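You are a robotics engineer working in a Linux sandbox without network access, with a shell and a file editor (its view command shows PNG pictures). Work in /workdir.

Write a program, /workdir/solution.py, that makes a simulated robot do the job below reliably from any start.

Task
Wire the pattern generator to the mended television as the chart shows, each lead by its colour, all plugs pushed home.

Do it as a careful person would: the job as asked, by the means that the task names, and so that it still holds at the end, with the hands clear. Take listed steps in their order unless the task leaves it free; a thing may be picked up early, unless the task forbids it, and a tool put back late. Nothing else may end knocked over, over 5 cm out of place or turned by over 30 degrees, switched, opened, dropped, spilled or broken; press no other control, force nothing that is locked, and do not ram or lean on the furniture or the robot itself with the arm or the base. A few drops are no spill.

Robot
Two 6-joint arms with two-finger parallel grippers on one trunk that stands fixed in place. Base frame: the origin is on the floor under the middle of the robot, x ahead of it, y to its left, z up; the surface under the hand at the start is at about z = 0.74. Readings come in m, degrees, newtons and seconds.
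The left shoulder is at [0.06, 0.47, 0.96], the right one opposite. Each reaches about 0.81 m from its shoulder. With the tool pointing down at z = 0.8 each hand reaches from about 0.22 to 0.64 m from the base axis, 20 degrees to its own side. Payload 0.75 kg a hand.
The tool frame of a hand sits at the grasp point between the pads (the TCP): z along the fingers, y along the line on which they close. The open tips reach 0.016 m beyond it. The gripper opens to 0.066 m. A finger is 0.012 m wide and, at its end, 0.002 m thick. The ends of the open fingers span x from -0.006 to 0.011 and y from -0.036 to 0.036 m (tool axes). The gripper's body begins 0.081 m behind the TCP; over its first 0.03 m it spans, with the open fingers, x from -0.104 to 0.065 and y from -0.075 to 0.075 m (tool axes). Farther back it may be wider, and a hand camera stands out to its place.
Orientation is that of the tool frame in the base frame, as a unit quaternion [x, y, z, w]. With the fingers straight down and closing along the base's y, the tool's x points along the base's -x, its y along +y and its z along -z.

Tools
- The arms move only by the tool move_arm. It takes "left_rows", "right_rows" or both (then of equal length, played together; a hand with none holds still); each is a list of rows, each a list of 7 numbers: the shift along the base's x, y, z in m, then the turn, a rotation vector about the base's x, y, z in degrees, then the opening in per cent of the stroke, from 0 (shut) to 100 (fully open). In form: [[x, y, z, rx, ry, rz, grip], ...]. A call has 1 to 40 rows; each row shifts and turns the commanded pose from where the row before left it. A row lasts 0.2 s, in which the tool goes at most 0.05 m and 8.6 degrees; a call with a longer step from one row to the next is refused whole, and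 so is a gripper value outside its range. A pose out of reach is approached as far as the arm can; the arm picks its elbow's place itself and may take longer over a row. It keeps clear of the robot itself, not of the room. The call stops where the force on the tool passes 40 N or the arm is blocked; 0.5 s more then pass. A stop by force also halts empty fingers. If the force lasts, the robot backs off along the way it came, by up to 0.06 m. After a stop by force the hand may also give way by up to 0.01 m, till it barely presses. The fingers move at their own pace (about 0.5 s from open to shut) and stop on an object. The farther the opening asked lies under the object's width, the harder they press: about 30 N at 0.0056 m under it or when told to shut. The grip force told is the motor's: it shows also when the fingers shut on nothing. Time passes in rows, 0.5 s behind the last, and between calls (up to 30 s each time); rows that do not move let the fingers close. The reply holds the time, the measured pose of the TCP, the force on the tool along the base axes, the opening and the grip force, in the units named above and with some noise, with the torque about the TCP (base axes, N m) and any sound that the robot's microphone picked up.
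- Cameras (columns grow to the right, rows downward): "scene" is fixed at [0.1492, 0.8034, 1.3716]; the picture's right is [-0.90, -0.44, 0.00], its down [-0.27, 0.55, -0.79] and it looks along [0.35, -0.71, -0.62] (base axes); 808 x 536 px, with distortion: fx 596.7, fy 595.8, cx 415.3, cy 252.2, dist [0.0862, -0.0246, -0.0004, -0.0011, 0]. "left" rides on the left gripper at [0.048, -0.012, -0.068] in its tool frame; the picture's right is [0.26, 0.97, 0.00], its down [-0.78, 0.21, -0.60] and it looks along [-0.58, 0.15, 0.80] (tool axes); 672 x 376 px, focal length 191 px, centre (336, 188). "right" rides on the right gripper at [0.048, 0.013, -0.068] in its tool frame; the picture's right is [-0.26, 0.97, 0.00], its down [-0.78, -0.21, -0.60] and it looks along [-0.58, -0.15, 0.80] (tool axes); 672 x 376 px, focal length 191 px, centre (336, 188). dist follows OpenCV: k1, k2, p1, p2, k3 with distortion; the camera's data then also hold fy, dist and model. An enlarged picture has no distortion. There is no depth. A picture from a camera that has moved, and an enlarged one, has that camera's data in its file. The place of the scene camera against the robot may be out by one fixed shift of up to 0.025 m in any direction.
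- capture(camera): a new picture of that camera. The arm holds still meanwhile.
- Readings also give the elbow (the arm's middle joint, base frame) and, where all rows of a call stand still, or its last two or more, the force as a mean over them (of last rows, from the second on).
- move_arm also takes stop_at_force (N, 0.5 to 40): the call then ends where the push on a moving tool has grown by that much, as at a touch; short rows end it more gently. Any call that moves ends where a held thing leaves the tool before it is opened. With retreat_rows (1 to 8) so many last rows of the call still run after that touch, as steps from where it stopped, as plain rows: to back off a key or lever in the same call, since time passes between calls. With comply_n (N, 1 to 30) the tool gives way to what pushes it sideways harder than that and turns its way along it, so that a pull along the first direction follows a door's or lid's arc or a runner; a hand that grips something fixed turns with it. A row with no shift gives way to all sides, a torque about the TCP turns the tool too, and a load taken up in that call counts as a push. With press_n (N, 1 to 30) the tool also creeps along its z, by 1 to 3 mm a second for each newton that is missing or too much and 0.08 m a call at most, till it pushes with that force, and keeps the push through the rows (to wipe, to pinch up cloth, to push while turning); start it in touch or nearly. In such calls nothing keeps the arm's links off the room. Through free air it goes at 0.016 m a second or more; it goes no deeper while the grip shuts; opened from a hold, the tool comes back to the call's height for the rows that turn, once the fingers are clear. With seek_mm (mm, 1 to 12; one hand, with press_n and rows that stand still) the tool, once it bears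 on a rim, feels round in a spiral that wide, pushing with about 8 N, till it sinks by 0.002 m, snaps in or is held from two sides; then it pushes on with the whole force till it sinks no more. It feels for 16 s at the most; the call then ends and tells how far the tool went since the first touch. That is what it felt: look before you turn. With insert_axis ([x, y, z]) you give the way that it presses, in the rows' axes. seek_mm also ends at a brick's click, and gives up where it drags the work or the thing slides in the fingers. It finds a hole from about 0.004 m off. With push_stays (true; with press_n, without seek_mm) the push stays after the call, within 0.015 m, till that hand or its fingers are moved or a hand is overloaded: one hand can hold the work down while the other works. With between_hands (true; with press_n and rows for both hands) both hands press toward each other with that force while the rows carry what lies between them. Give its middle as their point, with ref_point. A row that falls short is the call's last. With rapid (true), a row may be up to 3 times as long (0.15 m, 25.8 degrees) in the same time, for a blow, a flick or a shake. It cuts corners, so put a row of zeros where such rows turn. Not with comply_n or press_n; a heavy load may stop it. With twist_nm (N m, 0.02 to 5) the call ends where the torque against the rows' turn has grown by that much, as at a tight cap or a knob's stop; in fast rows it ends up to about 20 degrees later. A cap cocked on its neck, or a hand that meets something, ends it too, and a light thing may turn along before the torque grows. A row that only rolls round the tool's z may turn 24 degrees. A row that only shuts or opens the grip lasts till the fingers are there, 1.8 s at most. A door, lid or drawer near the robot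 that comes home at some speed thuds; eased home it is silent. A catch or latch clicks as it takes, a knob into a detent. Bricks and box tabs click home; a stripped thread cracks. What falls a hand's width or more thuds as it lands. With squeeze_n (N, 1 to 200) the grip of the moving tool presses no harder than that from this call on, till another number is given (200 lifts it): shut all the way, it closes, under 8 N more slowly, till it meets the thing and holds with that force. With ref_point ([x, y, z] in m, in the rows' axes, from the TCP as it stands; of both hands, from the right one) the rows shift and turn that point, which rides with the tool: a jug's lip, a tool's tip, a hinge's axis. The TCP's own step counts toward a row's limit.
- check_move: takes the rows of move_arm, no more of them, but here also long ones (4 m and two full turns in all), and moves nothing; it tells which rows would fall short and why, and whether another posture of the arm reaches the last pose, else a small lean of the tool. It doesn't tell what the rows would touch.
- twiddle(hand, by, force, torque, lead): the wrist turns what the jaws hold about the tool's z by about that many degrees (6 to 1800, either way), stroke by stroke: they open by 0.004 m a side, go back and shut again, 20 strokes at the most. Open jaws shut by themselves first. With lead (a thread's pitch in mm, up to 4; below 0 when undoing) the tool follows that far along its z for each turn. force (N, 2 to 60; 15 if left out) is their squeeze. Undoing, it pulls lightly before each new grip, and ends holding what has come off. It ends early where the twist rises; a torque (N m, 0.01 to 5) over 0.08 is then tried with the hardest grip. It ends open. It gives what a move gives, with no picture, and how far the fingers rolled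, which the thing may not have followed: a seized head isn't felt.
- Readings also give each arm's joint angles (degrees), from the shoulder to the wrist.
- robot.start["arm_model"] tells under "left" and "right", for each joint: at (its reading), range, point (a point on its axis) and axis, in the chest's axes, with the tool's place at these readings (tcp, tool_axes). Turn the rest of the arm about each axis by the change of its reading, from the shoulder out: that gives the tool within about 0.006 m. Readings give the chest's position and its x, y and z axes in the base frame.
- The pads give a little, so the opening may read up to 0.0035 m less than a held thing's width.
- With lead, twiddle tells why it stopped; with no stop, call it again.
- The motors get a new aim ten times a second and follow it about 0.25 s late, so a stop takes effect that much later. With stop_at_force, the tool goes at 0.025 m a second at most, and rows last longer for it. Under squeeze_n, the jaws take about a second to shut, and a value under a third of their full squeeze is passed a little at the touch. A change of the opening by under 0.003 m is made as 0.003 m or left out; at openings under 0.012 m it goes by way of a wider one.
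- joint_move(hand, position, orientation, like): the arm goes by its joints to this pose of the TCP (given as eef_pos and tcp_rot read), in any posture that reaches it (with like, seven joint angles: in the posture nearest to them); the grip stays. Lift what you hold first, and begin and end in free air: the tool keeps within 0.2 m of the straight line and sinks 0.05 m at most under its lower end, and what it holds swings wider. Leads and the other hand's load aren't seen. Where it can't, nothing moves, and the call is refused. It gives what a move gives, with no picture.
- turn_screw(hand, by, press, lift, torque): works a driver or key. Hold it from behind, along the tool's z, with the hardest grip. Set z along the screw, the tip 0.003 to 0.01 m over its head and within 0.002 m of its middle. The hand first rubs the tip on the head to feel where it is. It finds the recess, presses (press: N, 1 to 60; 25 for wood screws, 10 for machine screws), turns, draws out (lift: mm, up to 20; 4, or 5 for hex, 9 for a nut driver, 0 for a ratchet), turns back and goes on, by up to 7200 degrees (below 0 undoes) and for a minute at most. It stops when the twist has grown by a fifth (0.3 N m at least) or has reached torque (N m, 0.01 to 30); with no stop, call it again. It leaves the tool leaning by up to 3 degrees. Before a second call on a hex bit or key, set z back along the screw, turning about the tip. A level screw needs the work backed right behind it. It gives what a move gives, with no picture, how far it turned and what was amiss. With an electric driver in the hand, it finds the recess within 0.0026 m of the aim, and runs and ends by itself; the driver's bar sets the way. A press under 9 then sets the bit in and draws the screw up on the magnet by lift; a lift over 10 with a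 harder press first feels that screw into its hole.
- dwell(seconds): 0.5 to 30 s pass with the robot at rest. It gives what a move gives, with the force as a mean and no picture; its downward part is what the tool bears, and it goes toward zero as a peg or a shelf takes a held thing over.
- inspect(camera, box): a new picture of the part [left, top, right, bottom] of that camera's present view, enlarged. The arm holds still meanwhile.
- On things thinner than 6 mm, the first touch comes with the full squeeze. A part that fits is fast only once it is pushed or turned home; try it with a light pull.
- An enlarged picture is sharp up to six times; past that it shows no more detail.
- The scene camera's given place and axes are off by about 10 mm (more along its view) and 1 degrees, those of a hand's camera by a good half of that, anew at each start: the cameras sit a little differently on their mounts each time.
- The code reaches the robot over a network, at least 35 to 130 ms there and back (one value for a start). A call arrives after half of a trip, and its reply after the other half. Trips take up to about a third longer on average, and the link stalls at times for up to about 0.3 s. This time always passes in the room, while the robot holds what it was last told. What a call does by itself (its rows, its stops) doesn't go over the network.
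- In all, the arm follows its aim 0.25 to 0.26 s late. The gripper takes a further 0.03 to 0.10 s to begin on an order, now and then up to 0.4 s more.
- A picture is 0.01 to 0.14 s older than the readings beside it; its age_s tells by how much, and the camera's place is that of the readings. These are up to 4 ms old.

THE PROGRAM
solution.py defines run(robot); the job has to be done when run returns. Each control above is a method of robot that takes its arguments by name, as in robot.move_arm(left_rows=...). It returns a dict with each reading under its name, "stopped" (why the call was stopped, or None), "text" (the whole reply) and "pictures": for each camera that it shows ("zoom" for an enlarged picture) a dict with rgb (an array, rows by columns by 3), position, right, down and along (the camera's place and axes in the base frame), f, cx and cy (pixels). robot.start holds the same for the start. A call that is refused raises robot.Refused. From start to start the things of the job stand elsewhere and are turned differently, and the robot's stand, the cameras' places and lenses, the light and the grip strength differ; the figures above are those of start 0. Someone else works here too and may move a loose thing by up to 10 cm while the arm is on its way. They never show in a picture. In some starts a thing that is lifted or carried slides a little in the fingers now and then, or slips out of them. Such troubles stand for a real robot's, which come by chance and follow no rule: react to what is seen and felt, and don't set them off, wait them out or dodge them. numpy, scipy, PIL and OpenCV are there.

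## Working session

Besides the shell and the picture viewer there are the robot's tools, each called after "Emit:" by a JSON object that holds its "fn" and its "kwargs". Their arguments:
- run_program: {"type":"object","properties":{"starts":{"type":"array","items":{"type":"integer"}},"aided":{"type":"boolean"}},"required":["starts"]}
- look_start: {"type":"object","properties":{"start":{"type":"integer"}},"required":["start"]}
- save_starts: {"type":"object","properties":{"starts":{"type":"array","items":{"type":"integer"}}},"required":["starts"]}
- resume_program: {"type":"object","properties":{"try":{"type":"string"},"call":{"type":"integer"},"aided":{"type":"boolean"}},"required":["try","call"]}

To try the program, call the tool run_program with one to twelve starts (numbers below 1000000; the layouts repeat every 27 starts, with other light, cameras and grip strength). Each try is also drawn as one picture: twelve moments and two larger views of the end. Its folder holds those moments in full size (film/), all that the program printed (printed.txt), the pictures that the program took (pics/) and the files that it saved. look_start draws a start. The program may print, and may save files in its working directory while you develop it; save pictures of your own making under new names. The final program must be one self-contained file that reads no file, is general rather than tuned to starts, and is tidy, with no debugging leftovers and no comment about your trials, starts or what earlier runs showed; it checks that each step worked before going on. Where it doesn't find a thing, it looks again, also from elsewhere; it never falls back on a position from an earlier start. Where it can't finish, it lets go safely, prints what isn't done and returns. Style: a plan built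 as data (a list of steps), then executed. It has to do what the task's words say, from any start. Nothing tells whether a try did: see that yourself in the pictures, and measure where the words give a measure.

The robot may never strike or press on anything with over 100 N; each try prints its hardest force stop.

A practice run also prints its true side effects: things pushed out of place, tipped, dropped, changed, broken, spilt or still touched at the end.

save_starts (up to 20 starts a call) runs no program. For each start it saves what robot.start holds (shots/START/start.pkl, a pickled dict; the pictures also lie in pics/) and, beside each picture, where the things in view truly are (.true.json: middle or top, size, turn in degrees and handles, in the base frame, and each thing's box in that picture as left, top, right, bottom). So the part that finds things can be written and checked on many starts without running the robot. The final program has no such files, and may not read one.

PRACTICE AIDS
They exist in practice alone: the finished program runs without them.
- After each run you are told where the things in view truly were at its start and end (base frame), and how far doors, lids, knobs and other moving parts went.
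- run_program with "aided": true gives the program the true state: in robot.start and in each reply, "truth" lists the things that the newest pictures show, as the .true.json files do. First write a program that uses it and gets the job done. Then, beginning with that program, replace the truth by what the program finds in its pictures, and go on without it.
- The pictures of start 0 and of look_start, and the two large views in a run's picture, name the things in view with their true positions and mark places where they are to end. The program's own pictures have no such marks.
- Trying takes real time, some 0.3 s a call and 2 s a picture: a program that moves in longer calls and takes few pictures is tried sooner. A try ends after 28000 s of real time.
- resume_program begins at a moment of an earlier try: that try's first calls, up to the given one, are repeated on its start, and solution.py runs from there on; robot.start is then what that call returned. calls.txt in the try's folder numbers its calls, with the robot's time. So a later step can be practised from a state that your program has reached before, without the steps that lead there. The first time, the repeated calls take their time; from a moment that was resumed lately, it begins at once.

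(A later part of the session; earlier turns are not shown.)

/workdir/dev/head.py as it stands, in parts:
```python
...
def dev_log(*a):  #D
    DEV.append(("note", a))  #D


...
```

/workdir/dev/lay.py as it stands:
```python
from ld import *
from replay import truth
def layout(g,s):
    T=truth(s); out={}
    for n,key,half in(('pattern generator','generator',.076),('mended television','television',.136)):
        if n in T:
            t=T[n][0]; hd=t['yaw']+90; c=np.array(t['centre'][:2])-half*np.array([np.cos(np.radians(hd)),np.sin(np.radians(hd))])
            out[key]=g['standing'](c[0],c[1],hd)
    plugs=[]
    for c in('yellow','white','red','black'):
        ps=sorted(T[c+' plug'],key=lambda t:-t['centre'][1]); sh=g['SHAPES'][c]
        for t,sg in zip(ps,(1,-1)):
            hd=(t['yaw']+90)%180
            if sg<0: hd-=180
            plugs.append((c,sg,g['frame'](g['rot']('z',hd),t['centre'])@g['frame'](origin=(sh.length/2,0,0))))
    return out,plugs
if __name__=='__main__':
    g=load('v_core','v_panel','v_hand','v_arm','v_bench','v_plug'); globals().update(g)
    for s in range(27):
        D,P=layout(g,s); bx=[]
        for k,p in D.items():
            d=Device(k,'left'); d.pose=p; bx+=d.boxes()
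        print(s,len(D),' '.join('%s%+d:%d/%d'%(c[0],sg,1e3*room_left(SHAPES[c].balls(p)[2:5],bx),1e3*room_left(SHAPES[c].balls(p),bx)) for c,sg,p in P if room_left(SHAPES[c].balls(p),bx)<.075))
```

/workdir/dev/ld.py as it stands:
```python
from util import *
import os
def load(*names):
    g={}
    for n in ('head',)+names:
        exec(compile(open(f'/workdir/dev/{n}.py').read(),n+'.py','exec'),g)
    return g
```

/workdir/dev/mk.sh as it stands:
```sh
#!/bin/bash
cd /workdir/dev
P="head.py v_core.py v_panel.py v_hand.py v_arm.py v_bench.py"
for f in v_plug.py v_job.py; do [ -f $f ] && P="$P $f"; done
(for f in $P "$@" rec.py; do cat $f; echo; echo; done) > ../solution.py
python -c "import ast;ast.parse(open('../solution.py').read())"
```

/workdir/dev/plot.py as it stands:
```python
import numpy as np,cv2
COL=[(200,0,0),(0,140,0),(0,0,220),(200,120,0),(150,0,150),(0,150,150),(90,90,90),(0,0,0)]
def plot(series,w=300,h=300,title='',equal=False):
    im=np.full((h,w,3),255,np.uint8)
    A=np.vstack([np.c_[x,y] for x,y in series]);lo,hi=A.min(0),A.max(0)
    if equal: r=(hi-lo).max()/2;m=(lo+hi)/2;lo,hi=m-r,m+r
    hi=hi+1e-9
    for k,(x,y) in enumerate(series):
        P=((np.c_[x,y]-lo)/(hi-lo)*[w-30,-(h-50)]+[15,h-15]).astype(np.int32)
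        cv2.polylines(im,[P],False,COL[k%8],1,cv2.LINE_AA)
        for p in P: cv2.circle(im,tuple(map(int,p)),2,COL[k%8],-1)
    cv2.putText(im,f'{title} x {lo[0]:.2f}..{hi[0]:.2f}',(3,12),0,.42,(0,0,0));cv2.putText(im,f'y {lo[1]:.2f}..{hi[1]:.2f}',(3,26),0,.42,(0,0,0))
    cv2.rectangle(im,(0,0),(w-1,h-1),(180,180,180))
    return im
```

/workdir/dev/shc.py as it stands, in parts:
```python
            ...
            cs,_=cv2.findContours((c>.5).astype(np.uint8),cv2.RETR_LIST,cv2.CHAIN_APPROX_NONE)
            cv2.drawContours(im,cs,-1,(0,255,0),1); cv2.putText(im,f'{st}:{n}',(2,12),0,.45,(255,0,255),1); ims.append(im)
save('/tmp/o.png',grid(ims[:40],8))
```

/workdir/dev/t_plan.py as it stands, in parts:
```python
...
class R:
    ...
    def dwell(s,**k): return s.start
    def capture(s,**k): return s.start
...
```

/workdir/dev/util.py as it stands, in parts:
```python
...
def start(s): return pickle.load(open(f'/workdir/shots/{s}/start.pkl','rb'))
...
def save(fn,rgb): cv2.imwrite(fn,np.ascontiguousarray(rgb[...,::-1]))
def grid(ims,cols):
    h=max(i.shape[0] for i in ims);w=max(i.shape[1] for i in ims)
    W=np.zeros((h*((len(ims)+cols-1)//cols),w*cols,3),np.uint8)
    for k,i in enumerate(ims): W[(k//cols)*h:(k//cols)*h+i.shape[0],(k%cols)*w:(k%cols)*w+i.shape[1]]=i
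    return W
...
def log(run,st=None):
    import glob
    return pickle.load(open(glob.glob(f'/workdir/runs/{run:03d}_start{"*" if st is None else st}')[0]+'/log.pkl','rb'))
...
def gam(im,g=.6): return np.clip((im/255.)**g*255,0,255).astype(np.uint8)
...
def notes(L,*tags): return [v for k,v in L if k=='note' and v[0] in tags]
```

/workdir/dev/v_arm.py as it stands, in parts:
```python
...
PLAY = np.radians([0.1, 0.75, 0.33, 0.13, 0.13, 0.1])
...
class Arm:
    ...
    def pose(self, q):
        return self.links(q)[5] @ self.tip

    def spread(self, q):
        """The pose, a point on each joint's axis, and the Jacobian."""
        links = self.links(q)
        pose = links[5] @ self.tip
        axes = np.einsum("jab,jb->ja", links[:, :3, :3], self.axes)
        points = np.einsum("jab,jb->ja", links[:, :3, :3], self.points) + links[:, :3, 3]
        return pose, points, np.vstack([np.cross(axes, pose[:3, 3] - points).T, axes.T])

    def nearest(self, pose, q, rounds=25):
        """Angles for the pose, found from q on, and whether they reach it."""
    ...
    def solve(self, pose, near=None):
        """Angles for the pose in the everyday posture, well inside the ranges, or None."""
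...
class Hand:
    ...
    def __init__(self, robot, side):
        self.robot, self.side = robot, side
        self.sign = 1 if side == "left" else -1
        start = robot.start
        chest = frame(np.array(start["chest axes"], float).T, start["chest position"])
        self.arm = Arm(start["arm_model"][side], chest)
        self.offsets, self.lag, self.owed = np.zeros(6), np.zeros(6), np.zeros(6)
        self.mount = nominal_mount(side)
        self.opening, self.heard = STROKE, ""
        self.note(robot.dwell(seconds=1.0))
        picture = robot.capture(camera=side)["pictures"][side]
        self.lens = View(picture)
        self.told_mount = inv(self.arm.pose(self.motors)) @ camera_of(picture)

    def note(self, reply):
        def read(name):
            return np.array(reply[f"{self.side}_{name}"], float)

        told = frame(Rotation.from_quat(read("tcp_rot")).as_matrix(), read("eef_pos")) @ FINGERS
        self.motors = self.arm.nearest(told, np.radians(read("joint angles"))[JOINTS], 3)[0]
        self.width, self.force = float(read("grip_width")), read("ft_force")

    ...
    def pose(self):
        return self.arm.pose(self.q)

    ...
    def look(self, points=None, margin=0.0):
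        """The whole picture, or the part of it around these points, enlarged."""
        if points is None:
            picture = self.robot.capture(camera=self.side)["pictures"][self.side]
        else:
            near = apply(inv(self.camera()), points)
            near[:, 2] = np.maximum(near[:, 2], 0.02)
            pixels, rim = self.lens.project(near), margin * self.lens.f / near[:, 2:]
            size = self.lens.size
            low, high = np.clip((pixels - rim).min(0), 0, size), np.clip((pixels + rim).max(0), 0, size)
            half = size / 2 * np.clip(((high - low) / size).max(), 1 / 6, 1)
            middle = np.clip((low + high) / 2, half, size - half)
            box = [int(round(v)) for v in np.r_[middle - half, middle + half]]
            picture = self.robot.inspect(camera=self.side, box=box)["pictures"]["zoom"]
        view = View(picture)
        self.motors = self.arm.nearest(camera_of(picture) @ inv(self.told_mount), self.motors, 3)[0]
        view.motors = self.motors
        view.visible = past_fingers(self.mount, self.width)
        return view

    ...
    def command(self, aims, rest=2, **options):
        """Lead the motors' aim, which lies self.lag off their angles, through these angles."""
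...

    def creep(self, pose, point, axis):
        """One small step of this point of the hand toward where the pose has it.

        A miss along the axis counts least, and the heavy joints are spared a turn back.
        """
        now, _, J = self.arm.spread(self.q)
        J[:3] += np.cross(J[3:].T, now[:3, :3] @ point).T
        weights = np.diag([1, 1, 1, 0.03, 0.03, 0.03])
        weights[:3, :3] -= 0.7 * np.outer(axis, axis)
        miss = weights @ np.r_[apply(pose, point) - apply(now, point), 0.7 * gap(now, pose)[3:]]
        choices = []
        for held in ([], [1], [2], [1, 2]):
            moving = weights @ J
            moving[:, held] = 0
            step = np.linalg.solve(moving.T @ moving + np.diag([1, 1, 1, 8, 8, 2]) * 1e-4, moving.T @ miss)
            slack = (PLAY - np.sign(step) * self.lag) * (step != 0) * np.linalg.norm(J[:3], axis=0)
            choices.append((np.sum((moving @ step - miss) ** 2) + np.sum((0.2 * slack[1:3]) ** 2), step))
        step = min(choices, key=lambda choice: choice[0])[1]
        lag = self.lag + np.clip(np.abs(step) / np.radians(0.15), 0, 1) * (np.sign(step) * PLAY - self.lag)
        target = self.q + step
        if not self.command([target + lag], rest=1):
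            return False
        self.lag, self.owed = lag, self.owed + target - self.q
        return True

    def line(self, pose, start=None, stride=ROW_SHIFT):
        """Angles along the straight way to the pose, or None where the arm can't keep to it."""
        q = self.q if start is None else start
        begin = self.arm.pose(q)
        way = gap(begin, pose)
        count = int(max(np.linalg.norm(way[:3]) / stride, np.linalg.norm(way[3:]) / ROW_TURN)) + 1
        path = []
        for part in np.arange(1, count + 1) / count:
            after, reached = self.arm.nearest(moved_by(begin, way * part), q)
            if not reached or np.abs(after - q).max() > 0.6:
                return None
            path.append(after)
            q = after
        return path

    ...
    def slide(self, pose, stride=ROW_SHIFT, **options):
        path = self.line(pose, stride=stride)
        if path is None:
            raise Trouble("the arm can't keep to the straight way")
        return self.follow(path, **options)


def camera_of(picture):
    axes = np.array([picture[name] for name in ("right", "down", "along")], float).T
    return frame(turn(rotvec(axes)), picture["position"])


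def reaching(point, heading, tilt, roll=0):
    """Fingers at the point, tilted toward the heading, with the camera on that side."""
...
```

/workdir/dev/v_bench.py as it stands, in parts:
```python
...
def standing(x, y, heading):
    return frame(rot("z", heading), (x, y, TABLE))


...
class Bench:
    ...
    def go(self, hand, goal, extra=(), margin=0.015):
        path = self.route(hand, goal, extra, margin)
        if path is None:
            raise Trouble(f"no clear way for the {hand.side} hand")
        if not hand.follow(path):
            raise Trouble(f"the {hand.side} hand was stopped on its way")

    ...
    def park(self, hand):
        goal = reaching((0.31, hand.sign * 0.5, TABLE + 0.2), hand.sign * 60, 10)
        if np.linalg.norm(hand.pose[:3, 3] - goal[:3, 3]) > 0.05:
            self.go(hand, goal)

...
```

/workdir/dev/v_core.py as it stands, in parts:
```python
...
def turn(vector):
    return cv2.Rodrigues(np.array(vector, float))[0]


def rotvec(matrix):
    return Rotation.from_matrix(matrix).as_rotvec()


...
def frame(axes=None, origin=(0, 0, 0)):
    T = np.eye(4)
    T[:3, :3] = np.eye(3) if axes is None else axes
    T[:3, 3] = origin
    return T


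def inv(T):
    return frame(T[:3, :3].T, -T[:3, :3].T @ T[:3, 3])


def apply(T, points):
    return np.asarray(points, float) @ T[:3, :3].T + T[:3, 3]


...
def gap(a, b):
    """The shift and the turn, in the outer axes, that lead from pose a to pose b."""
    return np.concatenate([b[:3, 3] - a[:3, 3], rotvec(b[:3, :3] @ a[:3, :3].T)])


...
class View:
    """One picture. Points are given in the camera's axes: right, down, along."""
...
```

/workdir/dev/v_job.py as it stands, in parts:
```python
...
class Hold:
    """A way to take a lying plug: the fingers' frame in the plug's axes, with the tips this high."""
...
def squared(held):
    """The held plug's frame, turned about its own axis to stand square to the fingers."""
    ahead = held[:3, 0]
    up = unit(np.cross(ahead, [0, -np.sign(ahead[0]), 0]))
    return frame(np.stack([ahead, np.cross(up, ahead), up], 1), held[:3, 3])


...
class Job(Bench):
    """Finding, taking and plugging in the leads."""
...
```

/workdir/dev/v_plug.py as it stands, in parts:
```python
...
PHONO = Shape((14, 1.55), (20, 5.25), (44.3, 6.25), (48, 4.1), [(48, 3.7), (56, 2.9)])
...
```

View /tmp/o.png

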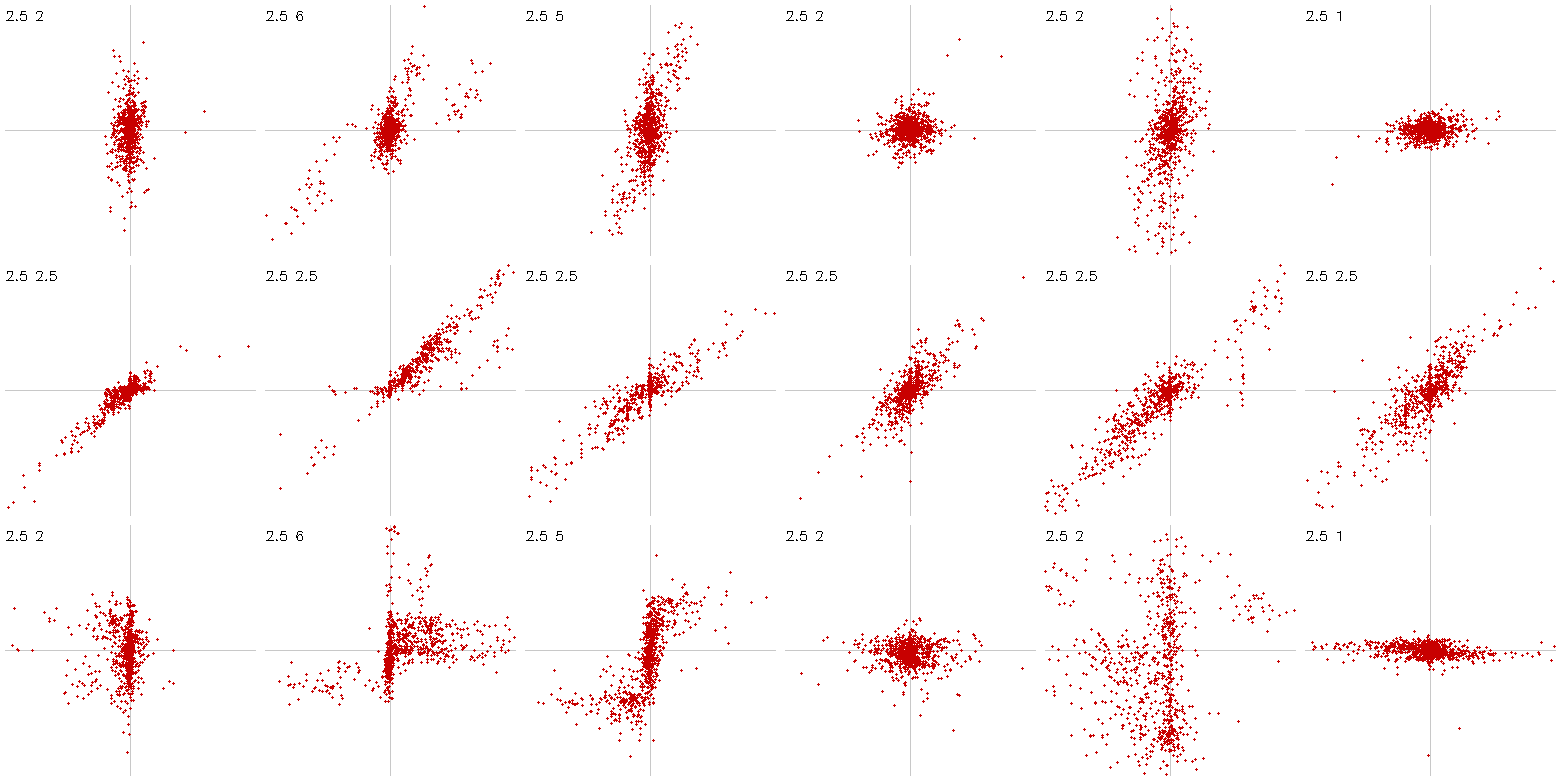

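```bash
cd /workdir/dev; python - <<'E'
import re
s=open('v_arm.py').read()
s=s.replace('''        self.note(robot.dwell(seconds=1.0))
        picture = robot.capture(camera=side)["pictures"][side]
        self.lens = View(picture)
        self.told_mount = inv(self.arm.pose(self.motors)) @ camera_of(picture)
''','''        self.lens = View(start["pictures"][side])
        self.note(start)
''')
s=s.replace('''        self.motors = self.arm.nearest(camera_of(picture) @ inv(self.told_mount), self.motors, 3)[0]
''','')
s=s.replace('''def camera_of(picture):
    axes = np.array([picture[name] for name in ("right", "down", "along")], float).T
    return frame(turn(rotvec(axes)), picture["position"])


''','')
a=s.index('    def creep(');b=s.index('    def line(')
s=s[:a]+'''    def jacobian(self, point):
        now, _, J = self.arm.spread(self.q)
        J[:3] += np.cross(J[3:].T, now[:3, :3] @ point).T
        return J

    def creep(self, pose, point, axis, gain=0.6, spin=0.4, rest=1, make_up=0.9):
        """One small step of this point of the hand along the axis, to where the pose has it.

        A miss across the axis is only partly made good, since the wrist moves in jerks.
        """
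        now, weights = self.pose, np.array([1, 1, 1, 0.1, 0.1, 0.1])
        miss = apply(pose, point) - apply(now, point)
        along = axis * (miss @ axis)
        wanted = np.r_[along + gain * (miss - along), spin * gap(now, pose)[3:]] * weights
        J = self.jacobian(point) * weights[:, None]
        step = np.linalg.solve(J.T @ J + 2e-5 * np.eye(6), J.T @ wanted)
        slack = (np.sign(step) * PLAY - self.lag) * [0, 1, 1, 0, 0, 0]
        aim = self.q + self.lag + step + make_up * slack * np.clip(np.abs(step) / np.radians(0.12), 0, 1)
        if not self.command([aim], rest=rest):
            return False
        self.lag = np.clip(aim - self.q, -PLAY, PLAY)
        self.owed = self.owed + aim - self.q - self.lag
        return True

'''+s[b:]
open('v_arm.py','w').write(s)
E
cat > e10.py <<'E'
def run(robot):
    b=Job(robot); rng=np.random.default_rng(3)
    held=squared(inv(Hold(PHONO,30,0,0.034).frame)); res={}
    for h in b.hands.values(): b.park(h)
    for h,ys in ((b.hands['left'],(0.22,0.1,0.0)),(b.hands['right'],(-0.2,-0.08))):
        h.opening=0.012
        for y in ys:
          for name,kw in (('g.3',dict(gain=.3)),('g.5',dict(gain=.5)),('g.75',dict(gain=.75)),('g.5s0',dict(gain=.5,spin=0.1)),('g.5r3',dict(gain=.5,rest=3))):
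           for rep in range(2):
            S=standing(0.45+rng.uniform(-.01,.01),y+rng.uniform(-.02,.02),rng.uniform(-12,12))@frame(origin=(0,0,0.075))
            def goal(d,up=0): return S@frame(origin=(d,0,up))@inv(held)
            def tip(): return apply(inv(S)@h.pose,held[:3,3])
            b.go(h,goal(-0.06,0.04)); h.slide(goal(-0.04,0.015),0.015); h.slide(goal(-0.028,0.002),0.01)
            tr=[tip()]
            h.creep(goal(-0.021),held[:3,3],S[:3,0],gain=1,spin=.8); tr.append(tip())
            while tip()[0]<0.003 and len(tr)<14:
                h.creep(goal(tip()[0]+0.003),held[:3,3],S[:3,0],**kw); tr.append(tip())
            tr=np.array(tr); dev_log('tr',h.side,name,y,tr,gap(goal(0),h.pose))
            res.setdefault(name,[]).append(tr[-3:,1:])
        b.park(h)
    for n,v in res.items():
        v=np.vstack(v)*1e3; print(n,np.sqrt((v**2).mean(0)).round(2),np.abs(v).max(0).round(1))
E
./mk.sh e10.py; python lay.py 2>/dev/null | head -30; cat ../tab.py | head -20
```

```text
0 2 r+1:72/65 r-1:74/71
1 2 r+1:35/34
2 2 r+1:65/62 r-1:61/60
3 2 r+1:39/38 r-1:83/74 b-1:26/23
4 2 y-1:78/70 r+1:65/65 b+1:33/31
5 2 y+1:48/44 r-1:58/57
6 2 y-1:35/31 r+1:40/34 r-1:62/62
7 2 y+1:51/50
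8 1 r+1:77/74
9 2 r-1:70/69
10 2 r+1:28/28 b+1:17/16
11 2 y-1:70/70
12 1 y+1:31/25 r+1:69/66
13 2 w+1:32/32
14 2 
15 2 b+1:16/16
16 2 y-1:74/73
17 2 y+1:61/56 r+1:56/54
18 1 y+1:75/74
19 2 y-1:50/38 r-1:50/43 b+1:72/72
20 2 r-1:53/51
21 1 y+1:65/57
22 2 y+1:47/42 r+1:75/72 r-1:62/56
23 2 r+1:51/50 r-1:60/54
24 2 
25 2 r-1:32/30
26 2 r-1:66/58 b-1:44/37
import json,pickle,sys,numpy as np
for s in range(27):
    T={}
    for c in ['scene','left','right']:
        try: d=json.load(open(f'shots/{s}/pics/000_{c}.true.json'))
        except: continue
        for t in d['things']:
            T[(t['name'],tuple(t['centre']))]=t
    st=pickle.load(open(f'shots/{s}/start.pkl','rb'))
    o=f"{s:2d} "
    for n in ['pattern generator','mended television']:
        for k,t in T.items():
            if k[0]==n: o+=f"{n[0]}{t['centre'][:2]},{t['yaw']:.0f},{t['foot_top_z'][0]} "
    o+=f" cam {np.round(st['pictures']['scene']['position'],2)} f{st['pictures']['left']['f']}\n    "
    for col in ['yellow','white','red','black']:
        o+=col[0]
        for k,t in sorted(T.items(),key=lambda kv:-kv[0][1][1]):
            if k[0]==col+' plug': o+=f"({t['centre'][0]:.2f},{t['centre'][1]:.2f},{(t['yaw']+90)%180-90:.0f})"
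        o+=' '
    print(o)
```

```bash
cd /workdir; python tab.py | grep -v '^    ' | cut -c1-100
```

```text
 0 p[0.581, 0.176],-70,0.74 m[0.627, -0.111],-91,0.74  cam [0.15 0.8  1.37] f190.6
 1 p[0.638, 0.08],-87,0.74 m[0.671, -0.196],-88,0.74  cam [0.11 0.78 1.15] f190.6
 2 p[0.6, -0.023],-100,0.74 m[0.615, -0.318],-98,0.74  cam [0.37 0.72 1.1 ] f190.6
 3 p[0.553, 0.136],-78,0.74 m[0.65, -0.169],-94,0.74  cam [0.21 0.74 1.4 ] f190.6
 4 p[0.574, 0.141],-92,0.74 m[0.614, -0.15],-86,0.74  cam [0.13 0.83 1.14] f190.6
 5 p[0.579, 0.189],-79,0.74 m[0.621, -0.097],-86,0.74  cam [0.12 0.85 1.27] f190.6
 6 p[0.609, 0.036],-83,0.74 m[0.684, -0.29],-99,0.74  cam [0.37 0.71 1.44] f190.6
 7 p[0.584, 0.084],-86,0.74 m[0.624, -0.232],-99,0.74  cam [-0.34  0.77  2.16] f190.6
 8 p[0.613, 0.122],-106,0.74  cam [0.02 0.8  1.17] f190.6
 9 p[0.603, 0.07],-82,0.74 m[0.671, -0.234],-99,0.74  cam [ 0.11 -0.71  1.24] f190.6
10 p[0.558, 0.02],-89,0.74 m[0.617, -0.244],-92,0.74  cam [0.23 0.68 1.39] f190.6
11 p[0.559, 0.104],-87,0.74 m[0.558, -0.222],-101,0.74  cam [0.09 0.78 1.17] f190.6
12 p[0.619, 0.093],-86,0.74  cam [0.22 0.79 1.15] f190.6
13 p[0.608, 0.096],-97,0.74 m[0.659, -0.192],-90,0.74  cam [0.11 0.34 1.67] f190.6
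14 p[0.624, 0.117],-87,0.74 m[0.635, -0.189],-101,0.74  cam [-0.14  1.33  1.79] f190.6
15 p[0.601, 0.089],-89,0.74 m[0.643, -0.197],-86,0.74  cam [0.21 0.69 1.38] f190.6
16 p[0.596, 0.095],-93,0.74 m[0.622, -0.203],-103,0.74  cam [-0.28 -0.51  1.3 ] f190.6
17 p[0.617, 0.097],-86,0.74 m[0.659, -0.203],-89,0.74  cam [0.25 0.79 1.1 ] f190.6
18 p[0.625, 0.154],-66,0.74  cam [ 0.33 -0.8   1.4 ] f190.6
19 p[0.597, 0.033],-102,0.74 m[0.608, -0.283],-107,0.74  cam [0.16 0.18 1.77] f190.6
20 p[0.561, 0.128],-69,0.74 m[0.612, -0.187],-95,0.74  cam [-0.22  1.02  2.17] f190.6
21 p[0.613, 0.053],-94,0.74  cam [0.31 0.72 1.27] f190.6
22 p[0.61, 0.185],-76,0.74 m[0.596, -0.114],-100,0.74  cam [0.05 0.84 1.18] f190.6
23 p[0.612, 0.118],-95,0.74 m[0.622, -0.175],-100,0.74  cam [0.24 0.76 1.37] f190.6
24 p[0.561, 0.123],-68,0.74 m[0.629, -0.211],-103,0.74  cam [ 0.11 -0.76  1.23] f190.6
25 p[0.575, 0.01],-105,0.74 m[0.632, -0.28],-95,0.74  cam [0.18 0.19 1.76] f190.6
26 p[0.594, 0.167],-75,0.74 m[0.611, -0.147],-91,0.74  cam [-0.87  1.26  2.14] f190.6
```

Emit:
{"fn": "run_program", "kwargs": {"starts": [1]}}

```text
start 1: the program ran to its end; ended at 709 s after 584 calls; force stops 0; side effects: none; picture: runs/013_start1/film.png
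truly, at the start (base frame, m): yellow lead middle [0.388, -0.065, 0.743]; yellow plug middle [0.358, 0.221, 0.746], turned 5.0 degrees; yellow plug middle [0.415, -0.35, 0.746], turned -171.0 degrees; white lead middle [0.358, -0.165, 0.742]; white plug middle [0.314, 0.123, 0.746], turned 8.0 degrees; white plug middle [0.402, -0.452, 0.746], turned 6.0 degrees; red lead middle [0.497, -0.133, 0.742]; red plug middle [0.516, 0.157, 0.746], turned 178.0 degrees; red plug middle [0.481, -0.424, 0.746], turned 177.0 degrees; black lead middle [0.411, 0.017, 0.743]; black plug middle [0.428, 0.3, 0.747], turned -5.0 degrees; black plug middle [0.391, -0.267, 0.747], turned -174.0 degrees; pattern generator middle [0.638, 0.08, 0.788], turned -87.0 degrees; mended television middle [0.671, -0.196, 0.862], turned -88.0 degrees
truly, at the end (base frame, m): yellow lead middle [0.388, -0.065, 0.743]; yellow plug middle [0.358, 0.221, 0.746], turned 5.0 degrees; yellow plug middle [0.415, -0.35, 0.746], turned -171.0 degrees; white lead middle [0.358, -0.165, 0.742]; white plug middle [0.314, 0.123, 0.746], turned 8.0 degrees; white plug middle [0.402, -0.452, 0.746], turned 6.0 degrees; red lead middle [0.497, -0.133, 0.742]; red plug middle [0.516, 0.157, 0.746], turned 178.0 degrees; red plug middle [0.481, -0.424, 0.746], turned 177.0 degrees; black lead middle [0.411, 0.017, 0.743]; black plug middle [0.428, 0.3, 0.747], turned -5.0 degrees; black plug middle [0.391, -0.267, 0.747], turned -174.0 degrees; blue fuse pack middle [0.372, -0.74, 0.751], turned -84.0 degrees; green battery pack middle [0.502, -0.74, 0.749], turned -95.0 degrees; brown flat box lid flap middle [0.452, -0.834, 0.741], turned to 0.0 degrees (shut 90.0, open 0.0)
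truly, parts that move: brown flat box lid flap turns from 90 (shut) to 0 (open) degrees: 0 at the start, 0 to 0 on the way, 0 at the end
g.3 [2.17 1.06] [4.2 2.6]
g.5 [1.54 0.74] [2.9 1.4]
g.75 [1.28 0.55] [2.4 1.1]
g.5s0 [1.86 0.69] [3.2 1.4]
g.5r3 [2.25 1.02] [4.  2.2]
cpu 2
```

```bash
cd /workdir/dev; cat > an13.py <<'E'
from an10 import *
from plot import plot
run=int(sys.argv[1]); st=int(sys.argv[2])
L=log(run,st); N=notes(L,'tr'); ims=[]
names=list(dict.fromkeys(v[2] for v in N))
for k in (1,2):
  for n in names:
    ims.append(plot([(v[4][:,0]*1e3,v[4][:,k]*1e3) for v in N if v[2]==n]+[(np.array([-30,5]),np.zeros(2))],300,300,n))
save('/tmp/o.png',grid(ims,len(names)))
E
python an13.py 13 1; python an10.py 13 1 left 30 56 | cut -c1-220
```

```text
30 2 44.5 dc [-0.43  0.25 -0.46  0.09 -0.18 -0.45] dj [-0.5  0.1 -0.3  0.  -0.5 -0.2] dq [-0.4   0.24 -0.32 -0.2  -0.38  0.21] lag [-0.1   0.6   0.78 -4.59 -2.53  4.44]
31 2 45.5 dc [-0.45  0.24 -0.37  0.29 -0.08 -0.83] dj [-0.4  0.2 -0.1 -0.1 -0.3 -0.3] dq [-0.45  0.14 -0.11 -0.07 -0.24 -0.32] lag [-0.1   0.69  0.52 -4.24 -2.37  3.93]
32 2 46.5 dc [-0.39  0.26 -0.49  0.42  0.01 -0.93] dj [-0.3  0.3 -0.4  0.  -0.2 -0.4] dq [-0.3   0.36 -0.42  0.04 -0.17 -0.54] lag [-0.18  0.6   0.45 -3.85 -2.19  3.54]
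33 2 47.4 dc [-0.41  0.26 -0.46  0.48  0.06 -0.93] dj [-0.2  0.4 -0.8  0.3  0.4 -0.8] dq [-0.22  0.37 -0.75  0.41  0.3  -0.97] lag [-0.37  0.49  0.75 -3.78 -2.44  3.58]
34 2 48.4 dc [-0.48  0.29 -0.56  0.34 -0.1  -0.71] dj [-0.6  0.2 -0.4  0.5 -0.2 -1.1] dq [-0.67  0.23 -0.51  0.53 -0.15 -1.14] lag [-0.18  0.56  0.69 -3.97 -2.38  4.01]
35 2 49.4 dc [-0.41  0.28 -0.57  0.25 -0.05 -0.58] dj [-0.5  0.3 -0.5  0.4  0.  -0.9] dq [-0.44  0.24 -0.37  0.13 -0.16 -0.66] lag [-0.15  0.61  0.49 -3.85 -2.28  4.08]
36 2 50.4 dc [-0.39  0.25 -0.43  0.3  -0.01 -0.58] dj [-0.3  0.3 -0.4  0.1 -0.2 -0.4] dq [-0.39  0.32 -0.43  0.33 -0.08 -0.55] lag [-0.15  0.54  0.49 -3.88 -2.2   4.05]
37 2 51.4 dc [-0.37  0.26 -0.43  0.27  0.02 -0.6 ] dj [-0.4  0.1 -0.4  0.2  0.  -0.5] dq [-0.33  0.14 -0.28 -0.05 -0.07 -0.3 ] lag [-0.19  0.66  0.34 -3.56 -2.11  3.75]
38 5 53.0 dc [  7.08 -15.95  13.23   2.41   2.3   -1.12] dj [  6.6 -14.5  11.7   2.9   2.7  -1.7] dq [  6.54 -14.58  11.54   3.18   2.73  -1.98] lag [ 0.35 -0.71  2.03 -4.34 -2.54  4.61]
39 5 54.5 dc [-2.56  7.27 -1.26 -7.09 -4.53  5.54] dj [-2.1  5.7  0.1 -6.6 -4.8  5.4] dq [-2.04  5.82  0.07 -6.55 -4.74  5.4 ] lag [-0.17  0.75  0.7  -4.88 -2.33  4.74]
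40 4 55.9 dc [-1.92  2.83 -1.85 -1.77 -1.66  0.4 ] dj [-1.8  2.9 -1.8 -1.5 -1.5  0.1] dq [-1.76  2.88 -1.74 -1.66 -1.59  0.36] lag [-0.33  0.71  0.59 -4.99 -2.39  4.79]
41 2 56.9 dc [-1.06  0.83 -1.04  0.18 -0.52 -1.09] dj [-1.   0.8 -1.   0.1 -0.4 -0.9] dq [-1.09  0.76 -1.07  0.36 -0.22 -1.3 ] lag [-0.3   0.78  0.62 -5.16 -2.7   5.  ]
42 2 57.9 dc [-0.38  0.3  -0.49  0.2  -0.21 -0.56] dj [-0.3  0.4 -0.6  0.3 -0.1 -0.6] dq [-0.32  0.44 -0.53  0.1  -0.24 -0.47] lag [-0.35  0.64  0.66 -5.06 -2.67  4.91]
43 2 58.9 dc [-0.41  0.32 -0.48  0.3  -0.14 -0.66] dj [-0.5  0.4 -0.5  0.1 -0.1 -0.5] dq [-0.35  0.39 -0.52  0.17  0.04 -0.42] lag [-0.42  0.57  0.7  -4.93 -2.85  4.66]
44 2 59.9 dc [-0.42  0.33 -0.5   0.36 -0.18 -0.78] dj [-0.2  0.3 -0.5  0.1 -0.1 -0.4] dq [-0.29  0.36 -0.55  0.25 -0.02 -0.54] lag [-0.55  0.54  0.75 -4.82 -3.01  4.43]
45 2 60.8 dc [-0.46  0.25 -0.5   0.37 -0.2  -0.82] dj [-0.7  0.2 -0.4  0.9 -0.4 -1.8] dq [-0.65  0.05 -0.3   0.54 -0.65 -1.59] lag [-0.36  0.73  0.56 -4.98 -2.55  5.2 ]
46 2 61.8 dc [-0.36  0.22 -0.43  0.3   0.05 -0.49] dj [-0.3  0.3 -0.6  0.8 -0.1 -0.6] dq [-0.38  0.35 -0.64  0.93  0.03 -0.67] lag [-0.35  0.6   0.77 -5.61 -2.54  5.38]
47 2 62.8 dc [-0.35  0.29 -0.54  0.05  0.02 -0.47] dj [-0.4  0.2 -0.4  0.   0.  -0.3] dq [-0.4   0.25 -0.47  0.01 -0.03 -0.33] lag [-0.3   0.64  0.7  -5.58 -2.48  5.23]
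48 2 63.8 dc [-0.36  0.29 -0.52  0.19  0.01 -0.65] dj [-0.5  0.2 -0.5  0.   0.  -0.8] dq [-0.42  0.15 -0.37 -0.16 -0.02 -0.55] lag [-0.24  0.78  0.54 -5.23 -2.45  5.13]
49 2 64.7 dc [-0.35  0.26 -0.49  0.39 -0.01 -0.72] dj [-0.2  0.2 -0.4  0.   0.  -0.3] dq [-0.28  0.22 -0.45  0.1   0.01 -0.41] lag [-0.31  0.82  0.51 -4.94 -2.47  4.83]
50 5 66.3 dc [  8.9  -11.18   5.45   7.06  10.63   4.21] dj [ 8.1 -9.7  4.1  5.8 10.5  4.6] dq [ 8.11 -9.79  4.11  5.84 10.47  4.64] lag [ 0.48 -0.58  1.84 -3.72 -2.32  4.39]
51 5 67.9 dc [-2.71  6.91 -1.39 -5.01 -4.33  3.63] dj [-2.2  5.7 -0.5 -3.8 -4.1  3.4] dq [-2.17  5.76 -0.54 -3.69 -3.95  3.2 ] lag [-0.07  0.57  1.   -5.04 -2.69  4.82]
52 4 69.3 dc [-2.03  2.41 -1.2  -2.87 -2.2   1.16] dj [-2.   2.2 -0.8 -2.9 -2.4  0.8] dq [-2.05  2.25 -0.79 -2.85 -2.58  0.56] lag [-0.05  0.73  0.6  -5.06 -2.32  5.42]
53 2 70.2 dc [-0.92  0.91 -1.18  0.34 -0.2  -0.73] dj [-0.9  0.9 -1.   0.  -0.5 -0.3] dq [-0.89  0.88 -1.08 -0.09 -0.42  0.1 ] lag [-0.08  0.76  0.49 -4.63 -2.1   4.59]
54 2 71.2 dc [-0.43  0.23 -0.43  0.39 -0.02 -0.91] dj [-0.2  0.5 -0.7  0.3  0.2 -0.7] dq [-0.22  0.42 -0.63  0.24  0.19 -0.76] lag [-0.29  0.57  0.69 -4.48 -2.31  4.44]
55 2 72.2 dc [-0.52  0.22 -0.44  0.33 -0.14 -0.8 ] dj [-0.7  0.1 -0.5  0.6 -0.1 -1.3] dq [-0.71  0.16 -0.51  0.63 -0.03 -1.32] lag [-0.11  0.63  0.76 -4.78 -2.42  4.96]
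56 2 73.2 dc [-0.42  0.34 -0.62  0.19 -0.14 -0.58] dj [-0.4  0.4 -0.6  0.3  0.  -0.6] dq [-0.34  0.45 -0.6   0.16 -0.07 -0.48] lag [-0.19  0.52  0.74 -4.74 -2.48  4.86]
```

View /tmp/o.png

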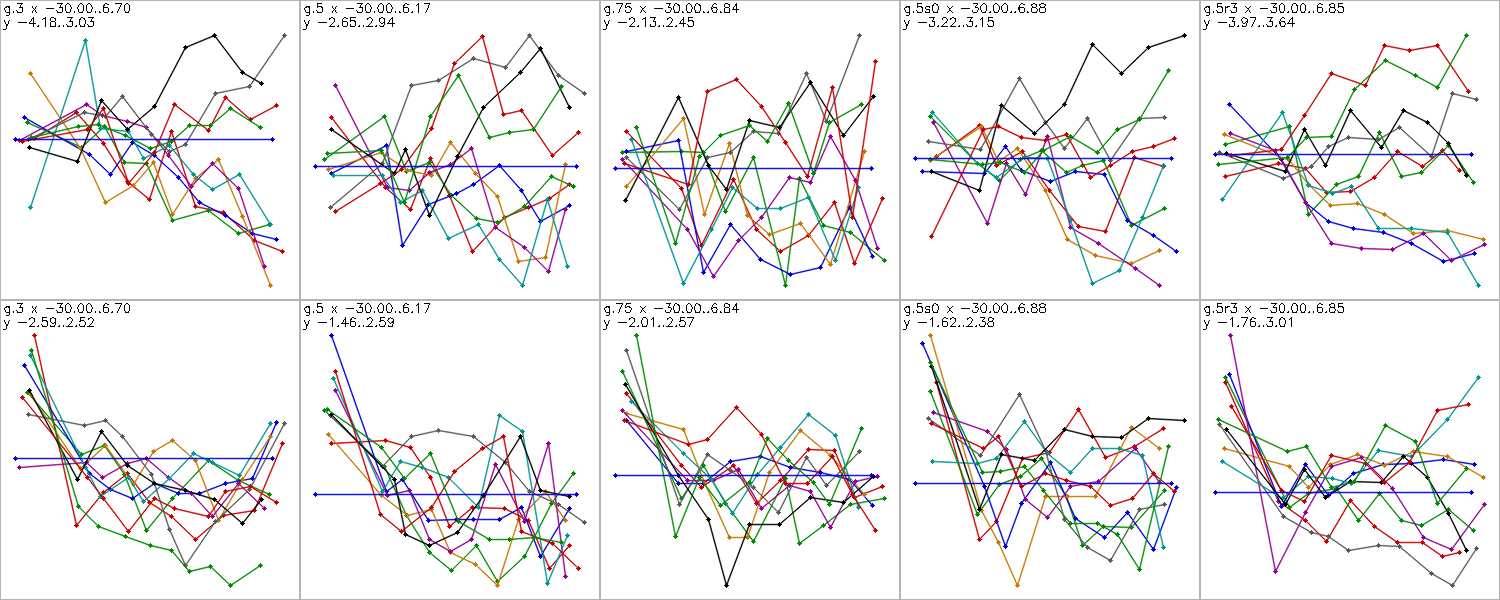

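```bash
cd /workdir/dev; python - <<'E'
s=open('v_arm.py').read()
a=s.index('        slack = (np.sign(step) * PLAY');b=s.index('    def line(')
s=s[:a]+'''        share_of_play = np.clip(np.abs(step) / np.radians(0.15), 0, 1) * [0, 1, 1, 0, 0, 0]
        lag = self.lag + share_of_play * (np.sign(step) * PLAY - self.lag)
        target = self.q + step
        if not self.command([target + lag - step * k / parts for k in range(parts)][::-1], rest=rest):
            return False
        self.lag, self.owed = lag, self.owed + target - self.q
        return True

'''+s[b:]
s=s.replace("rest=1, make_up=0.9)","rest=1, parts=1)")
open('v_arm.py','w').write(s)
s=open('e10.py').read()
s=s.replace("(('g.3',dict(gain=.3)),('g.5',dict(gain=.5)),('g.75',dict(gain=.75)),('g.5s0',dict(gain=.5,spin=0.1)),('g.5r3',dict(gain=.5,rest=3)))","(('g.3',dict(gain=.3)),('g.5',dict(gain=.5)),('g.75',dict(gain=.75)),('g.5p3',dict(gain=.5,parts=3)),('g.5r0',dict(gain=.5,rest=0,spin=.2)))")
open('e10.py','w').write(s)
E
./mk.sh e10.py
```

```text
(no output)
```

Emit:
{"fn": "run_program", "kwargs": {"starts": [1]}}

```text
start 1: the program ran to its end; ended at 739 s after 627 calls; force stops 0; side effects: none; picture: runs/014_start1/film.png
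truly, at the start (base frame, m): yellow lead middle [0.388, -0.065, 0.743]; yellow plug middle [0.358, 0.221, 0.746], turned 5.0 degrees; yellow plug middle [0.415, -0.35, 0.746], turned -171.0 degrees; white lead middle [0.358, -0.165, 0.742]; white plug middle [0.314, 0.123, 0.746], turned 8.0 degrees; white plug middle [0.402, -0.452, 0.746], turned 6.0 degrees; red lead middle [0.497, -0.133, 0.742]; red plug middle [0.516, 0.157, 0.746], turned 178.0 degrees; red plug middle [0.481, -0.424, 0.746], turned 177.0 degrees; black lead middle [0.411, 0.017, 0.743]; black plug middle [0.428, 0.3, 0.747], turned -5.0 degrees; black plug middle [0.391, -0.267, 0.747], turned -174.0 degrees; pattern generator middle [0.638, 0.08, 0.788], turned -87.0 degrees; mended television middle [0.671, -0.196, 0.862], turned -88.0 degrees
truly, at the end (base frame, m): yellow lead middle [0.388, -0.065, 0.743]; yellow plug middle [0.358, 0.221, 0.746], turned 5.0 degrees; yellow plug middle [0.415, -0.35, 0.746], turned -171.0 degrees; white lead middle [0.358, -0.165, 0.742]; white plug middle [0.314, 0.123, 0.746], turned 8.0 degrees; white plug middle [0.402, -0.452, 0.746], turned 6.0 degrees; red lead middle [0.497, -0.133, 0.742]; red plug middle [0.516, 0.157, 0.746], turned 178.0 degrees; red plug middle [0.481, -0.424, 0.746], turned 177.0 degrees; black lead middle [0.411, 0.017, 0.743]; black plug middle [0.428, 0.3, 0.747], turned -5.0 degrees; black plug middle [0.391, -0.267, 0.747], turned -174.0 degrees; blue fuse pack middle [0.372, -0.74, 0.751], turned -84.0 degrees; green battery pack middle [0.502, -0.74, 0.749], turned -95.0 degrees; brown flat box lid flap middle [0.452, -0.834, 0.741], turned to 0.0 degrees (shut 90.0, open 0.0)
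truly, parts that move: brown flat box lid flap turns from 90 (shut) to 0 (open) degrees: 0 at the start, 0 to 0 on the way, 0 at the end
g.3 [0.51 0.53] [1.1 1.2]
g.5 [0.62 0.44] [1.3 1. ]
g.75 [0.75 0.47] [2.2 1. ]
g.5p3 [0.66 0.38] [1.6 0.9]
g.5r0 [0.52 0.42] [1.1 1.1]
cpu 2
```

```bash
cd /workdir/dev; python an13.py 14 1
```

```text
(no output)
```

View /tmp/o.png

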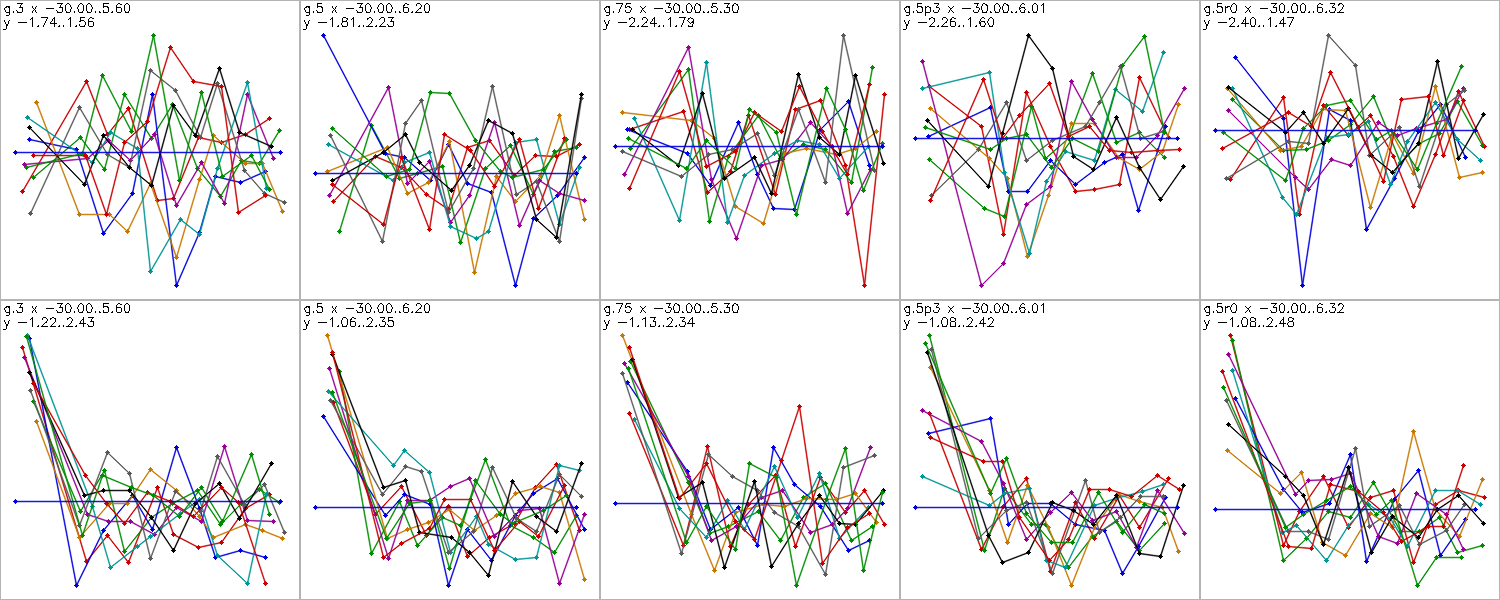

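```bash
cd /workdir/dev; cat > shc2.py <<'E'
from util import *
ims=[]
for st in (0,5,10):
    n=0;last=-99
    for k,v in log(12,st):
        if k=='call': n=v[0]
        if k=='note' and v[0]=='clutter' and n>66 and n-last>45:
            last=n
            image=v[2]; red,green,blue=cv2.split(np.log(cv2.GaussianBlur(image,(0,0),0.6)+6)); warm=red-blue
            cool=np.percentile(warm[30:130,30:130],35)
            w=(warm-cool)[35:125,35:125]
            im=gam(np.clip(image,0,255),.7)[35:125,35:125]
            im=cv2.resize(im,None,fx=2,fy=2,interpolation=cv2.INTER_CUBIC); w=cv2.resize(w,None,fx=2,fy=2)
            for t,c in((.12,(0,255,0)),(.2,(255,0,255))):
                cs,_=cv2.findContours((w>t).astype(np.uint8),cv2.RETR_LIST,cv2.CHAIN_APPROX_NONE); cv2.drawContours(im,cs,-1,c,1)
            cv2.putText(im,f'{st}:{n}',(2,12),0,.45,(255,0,255),1); ims.append(im)
save('/tmp/o.png',grid(ims[:32],8))
E
python shc2.py
```

```text
(no output)
```

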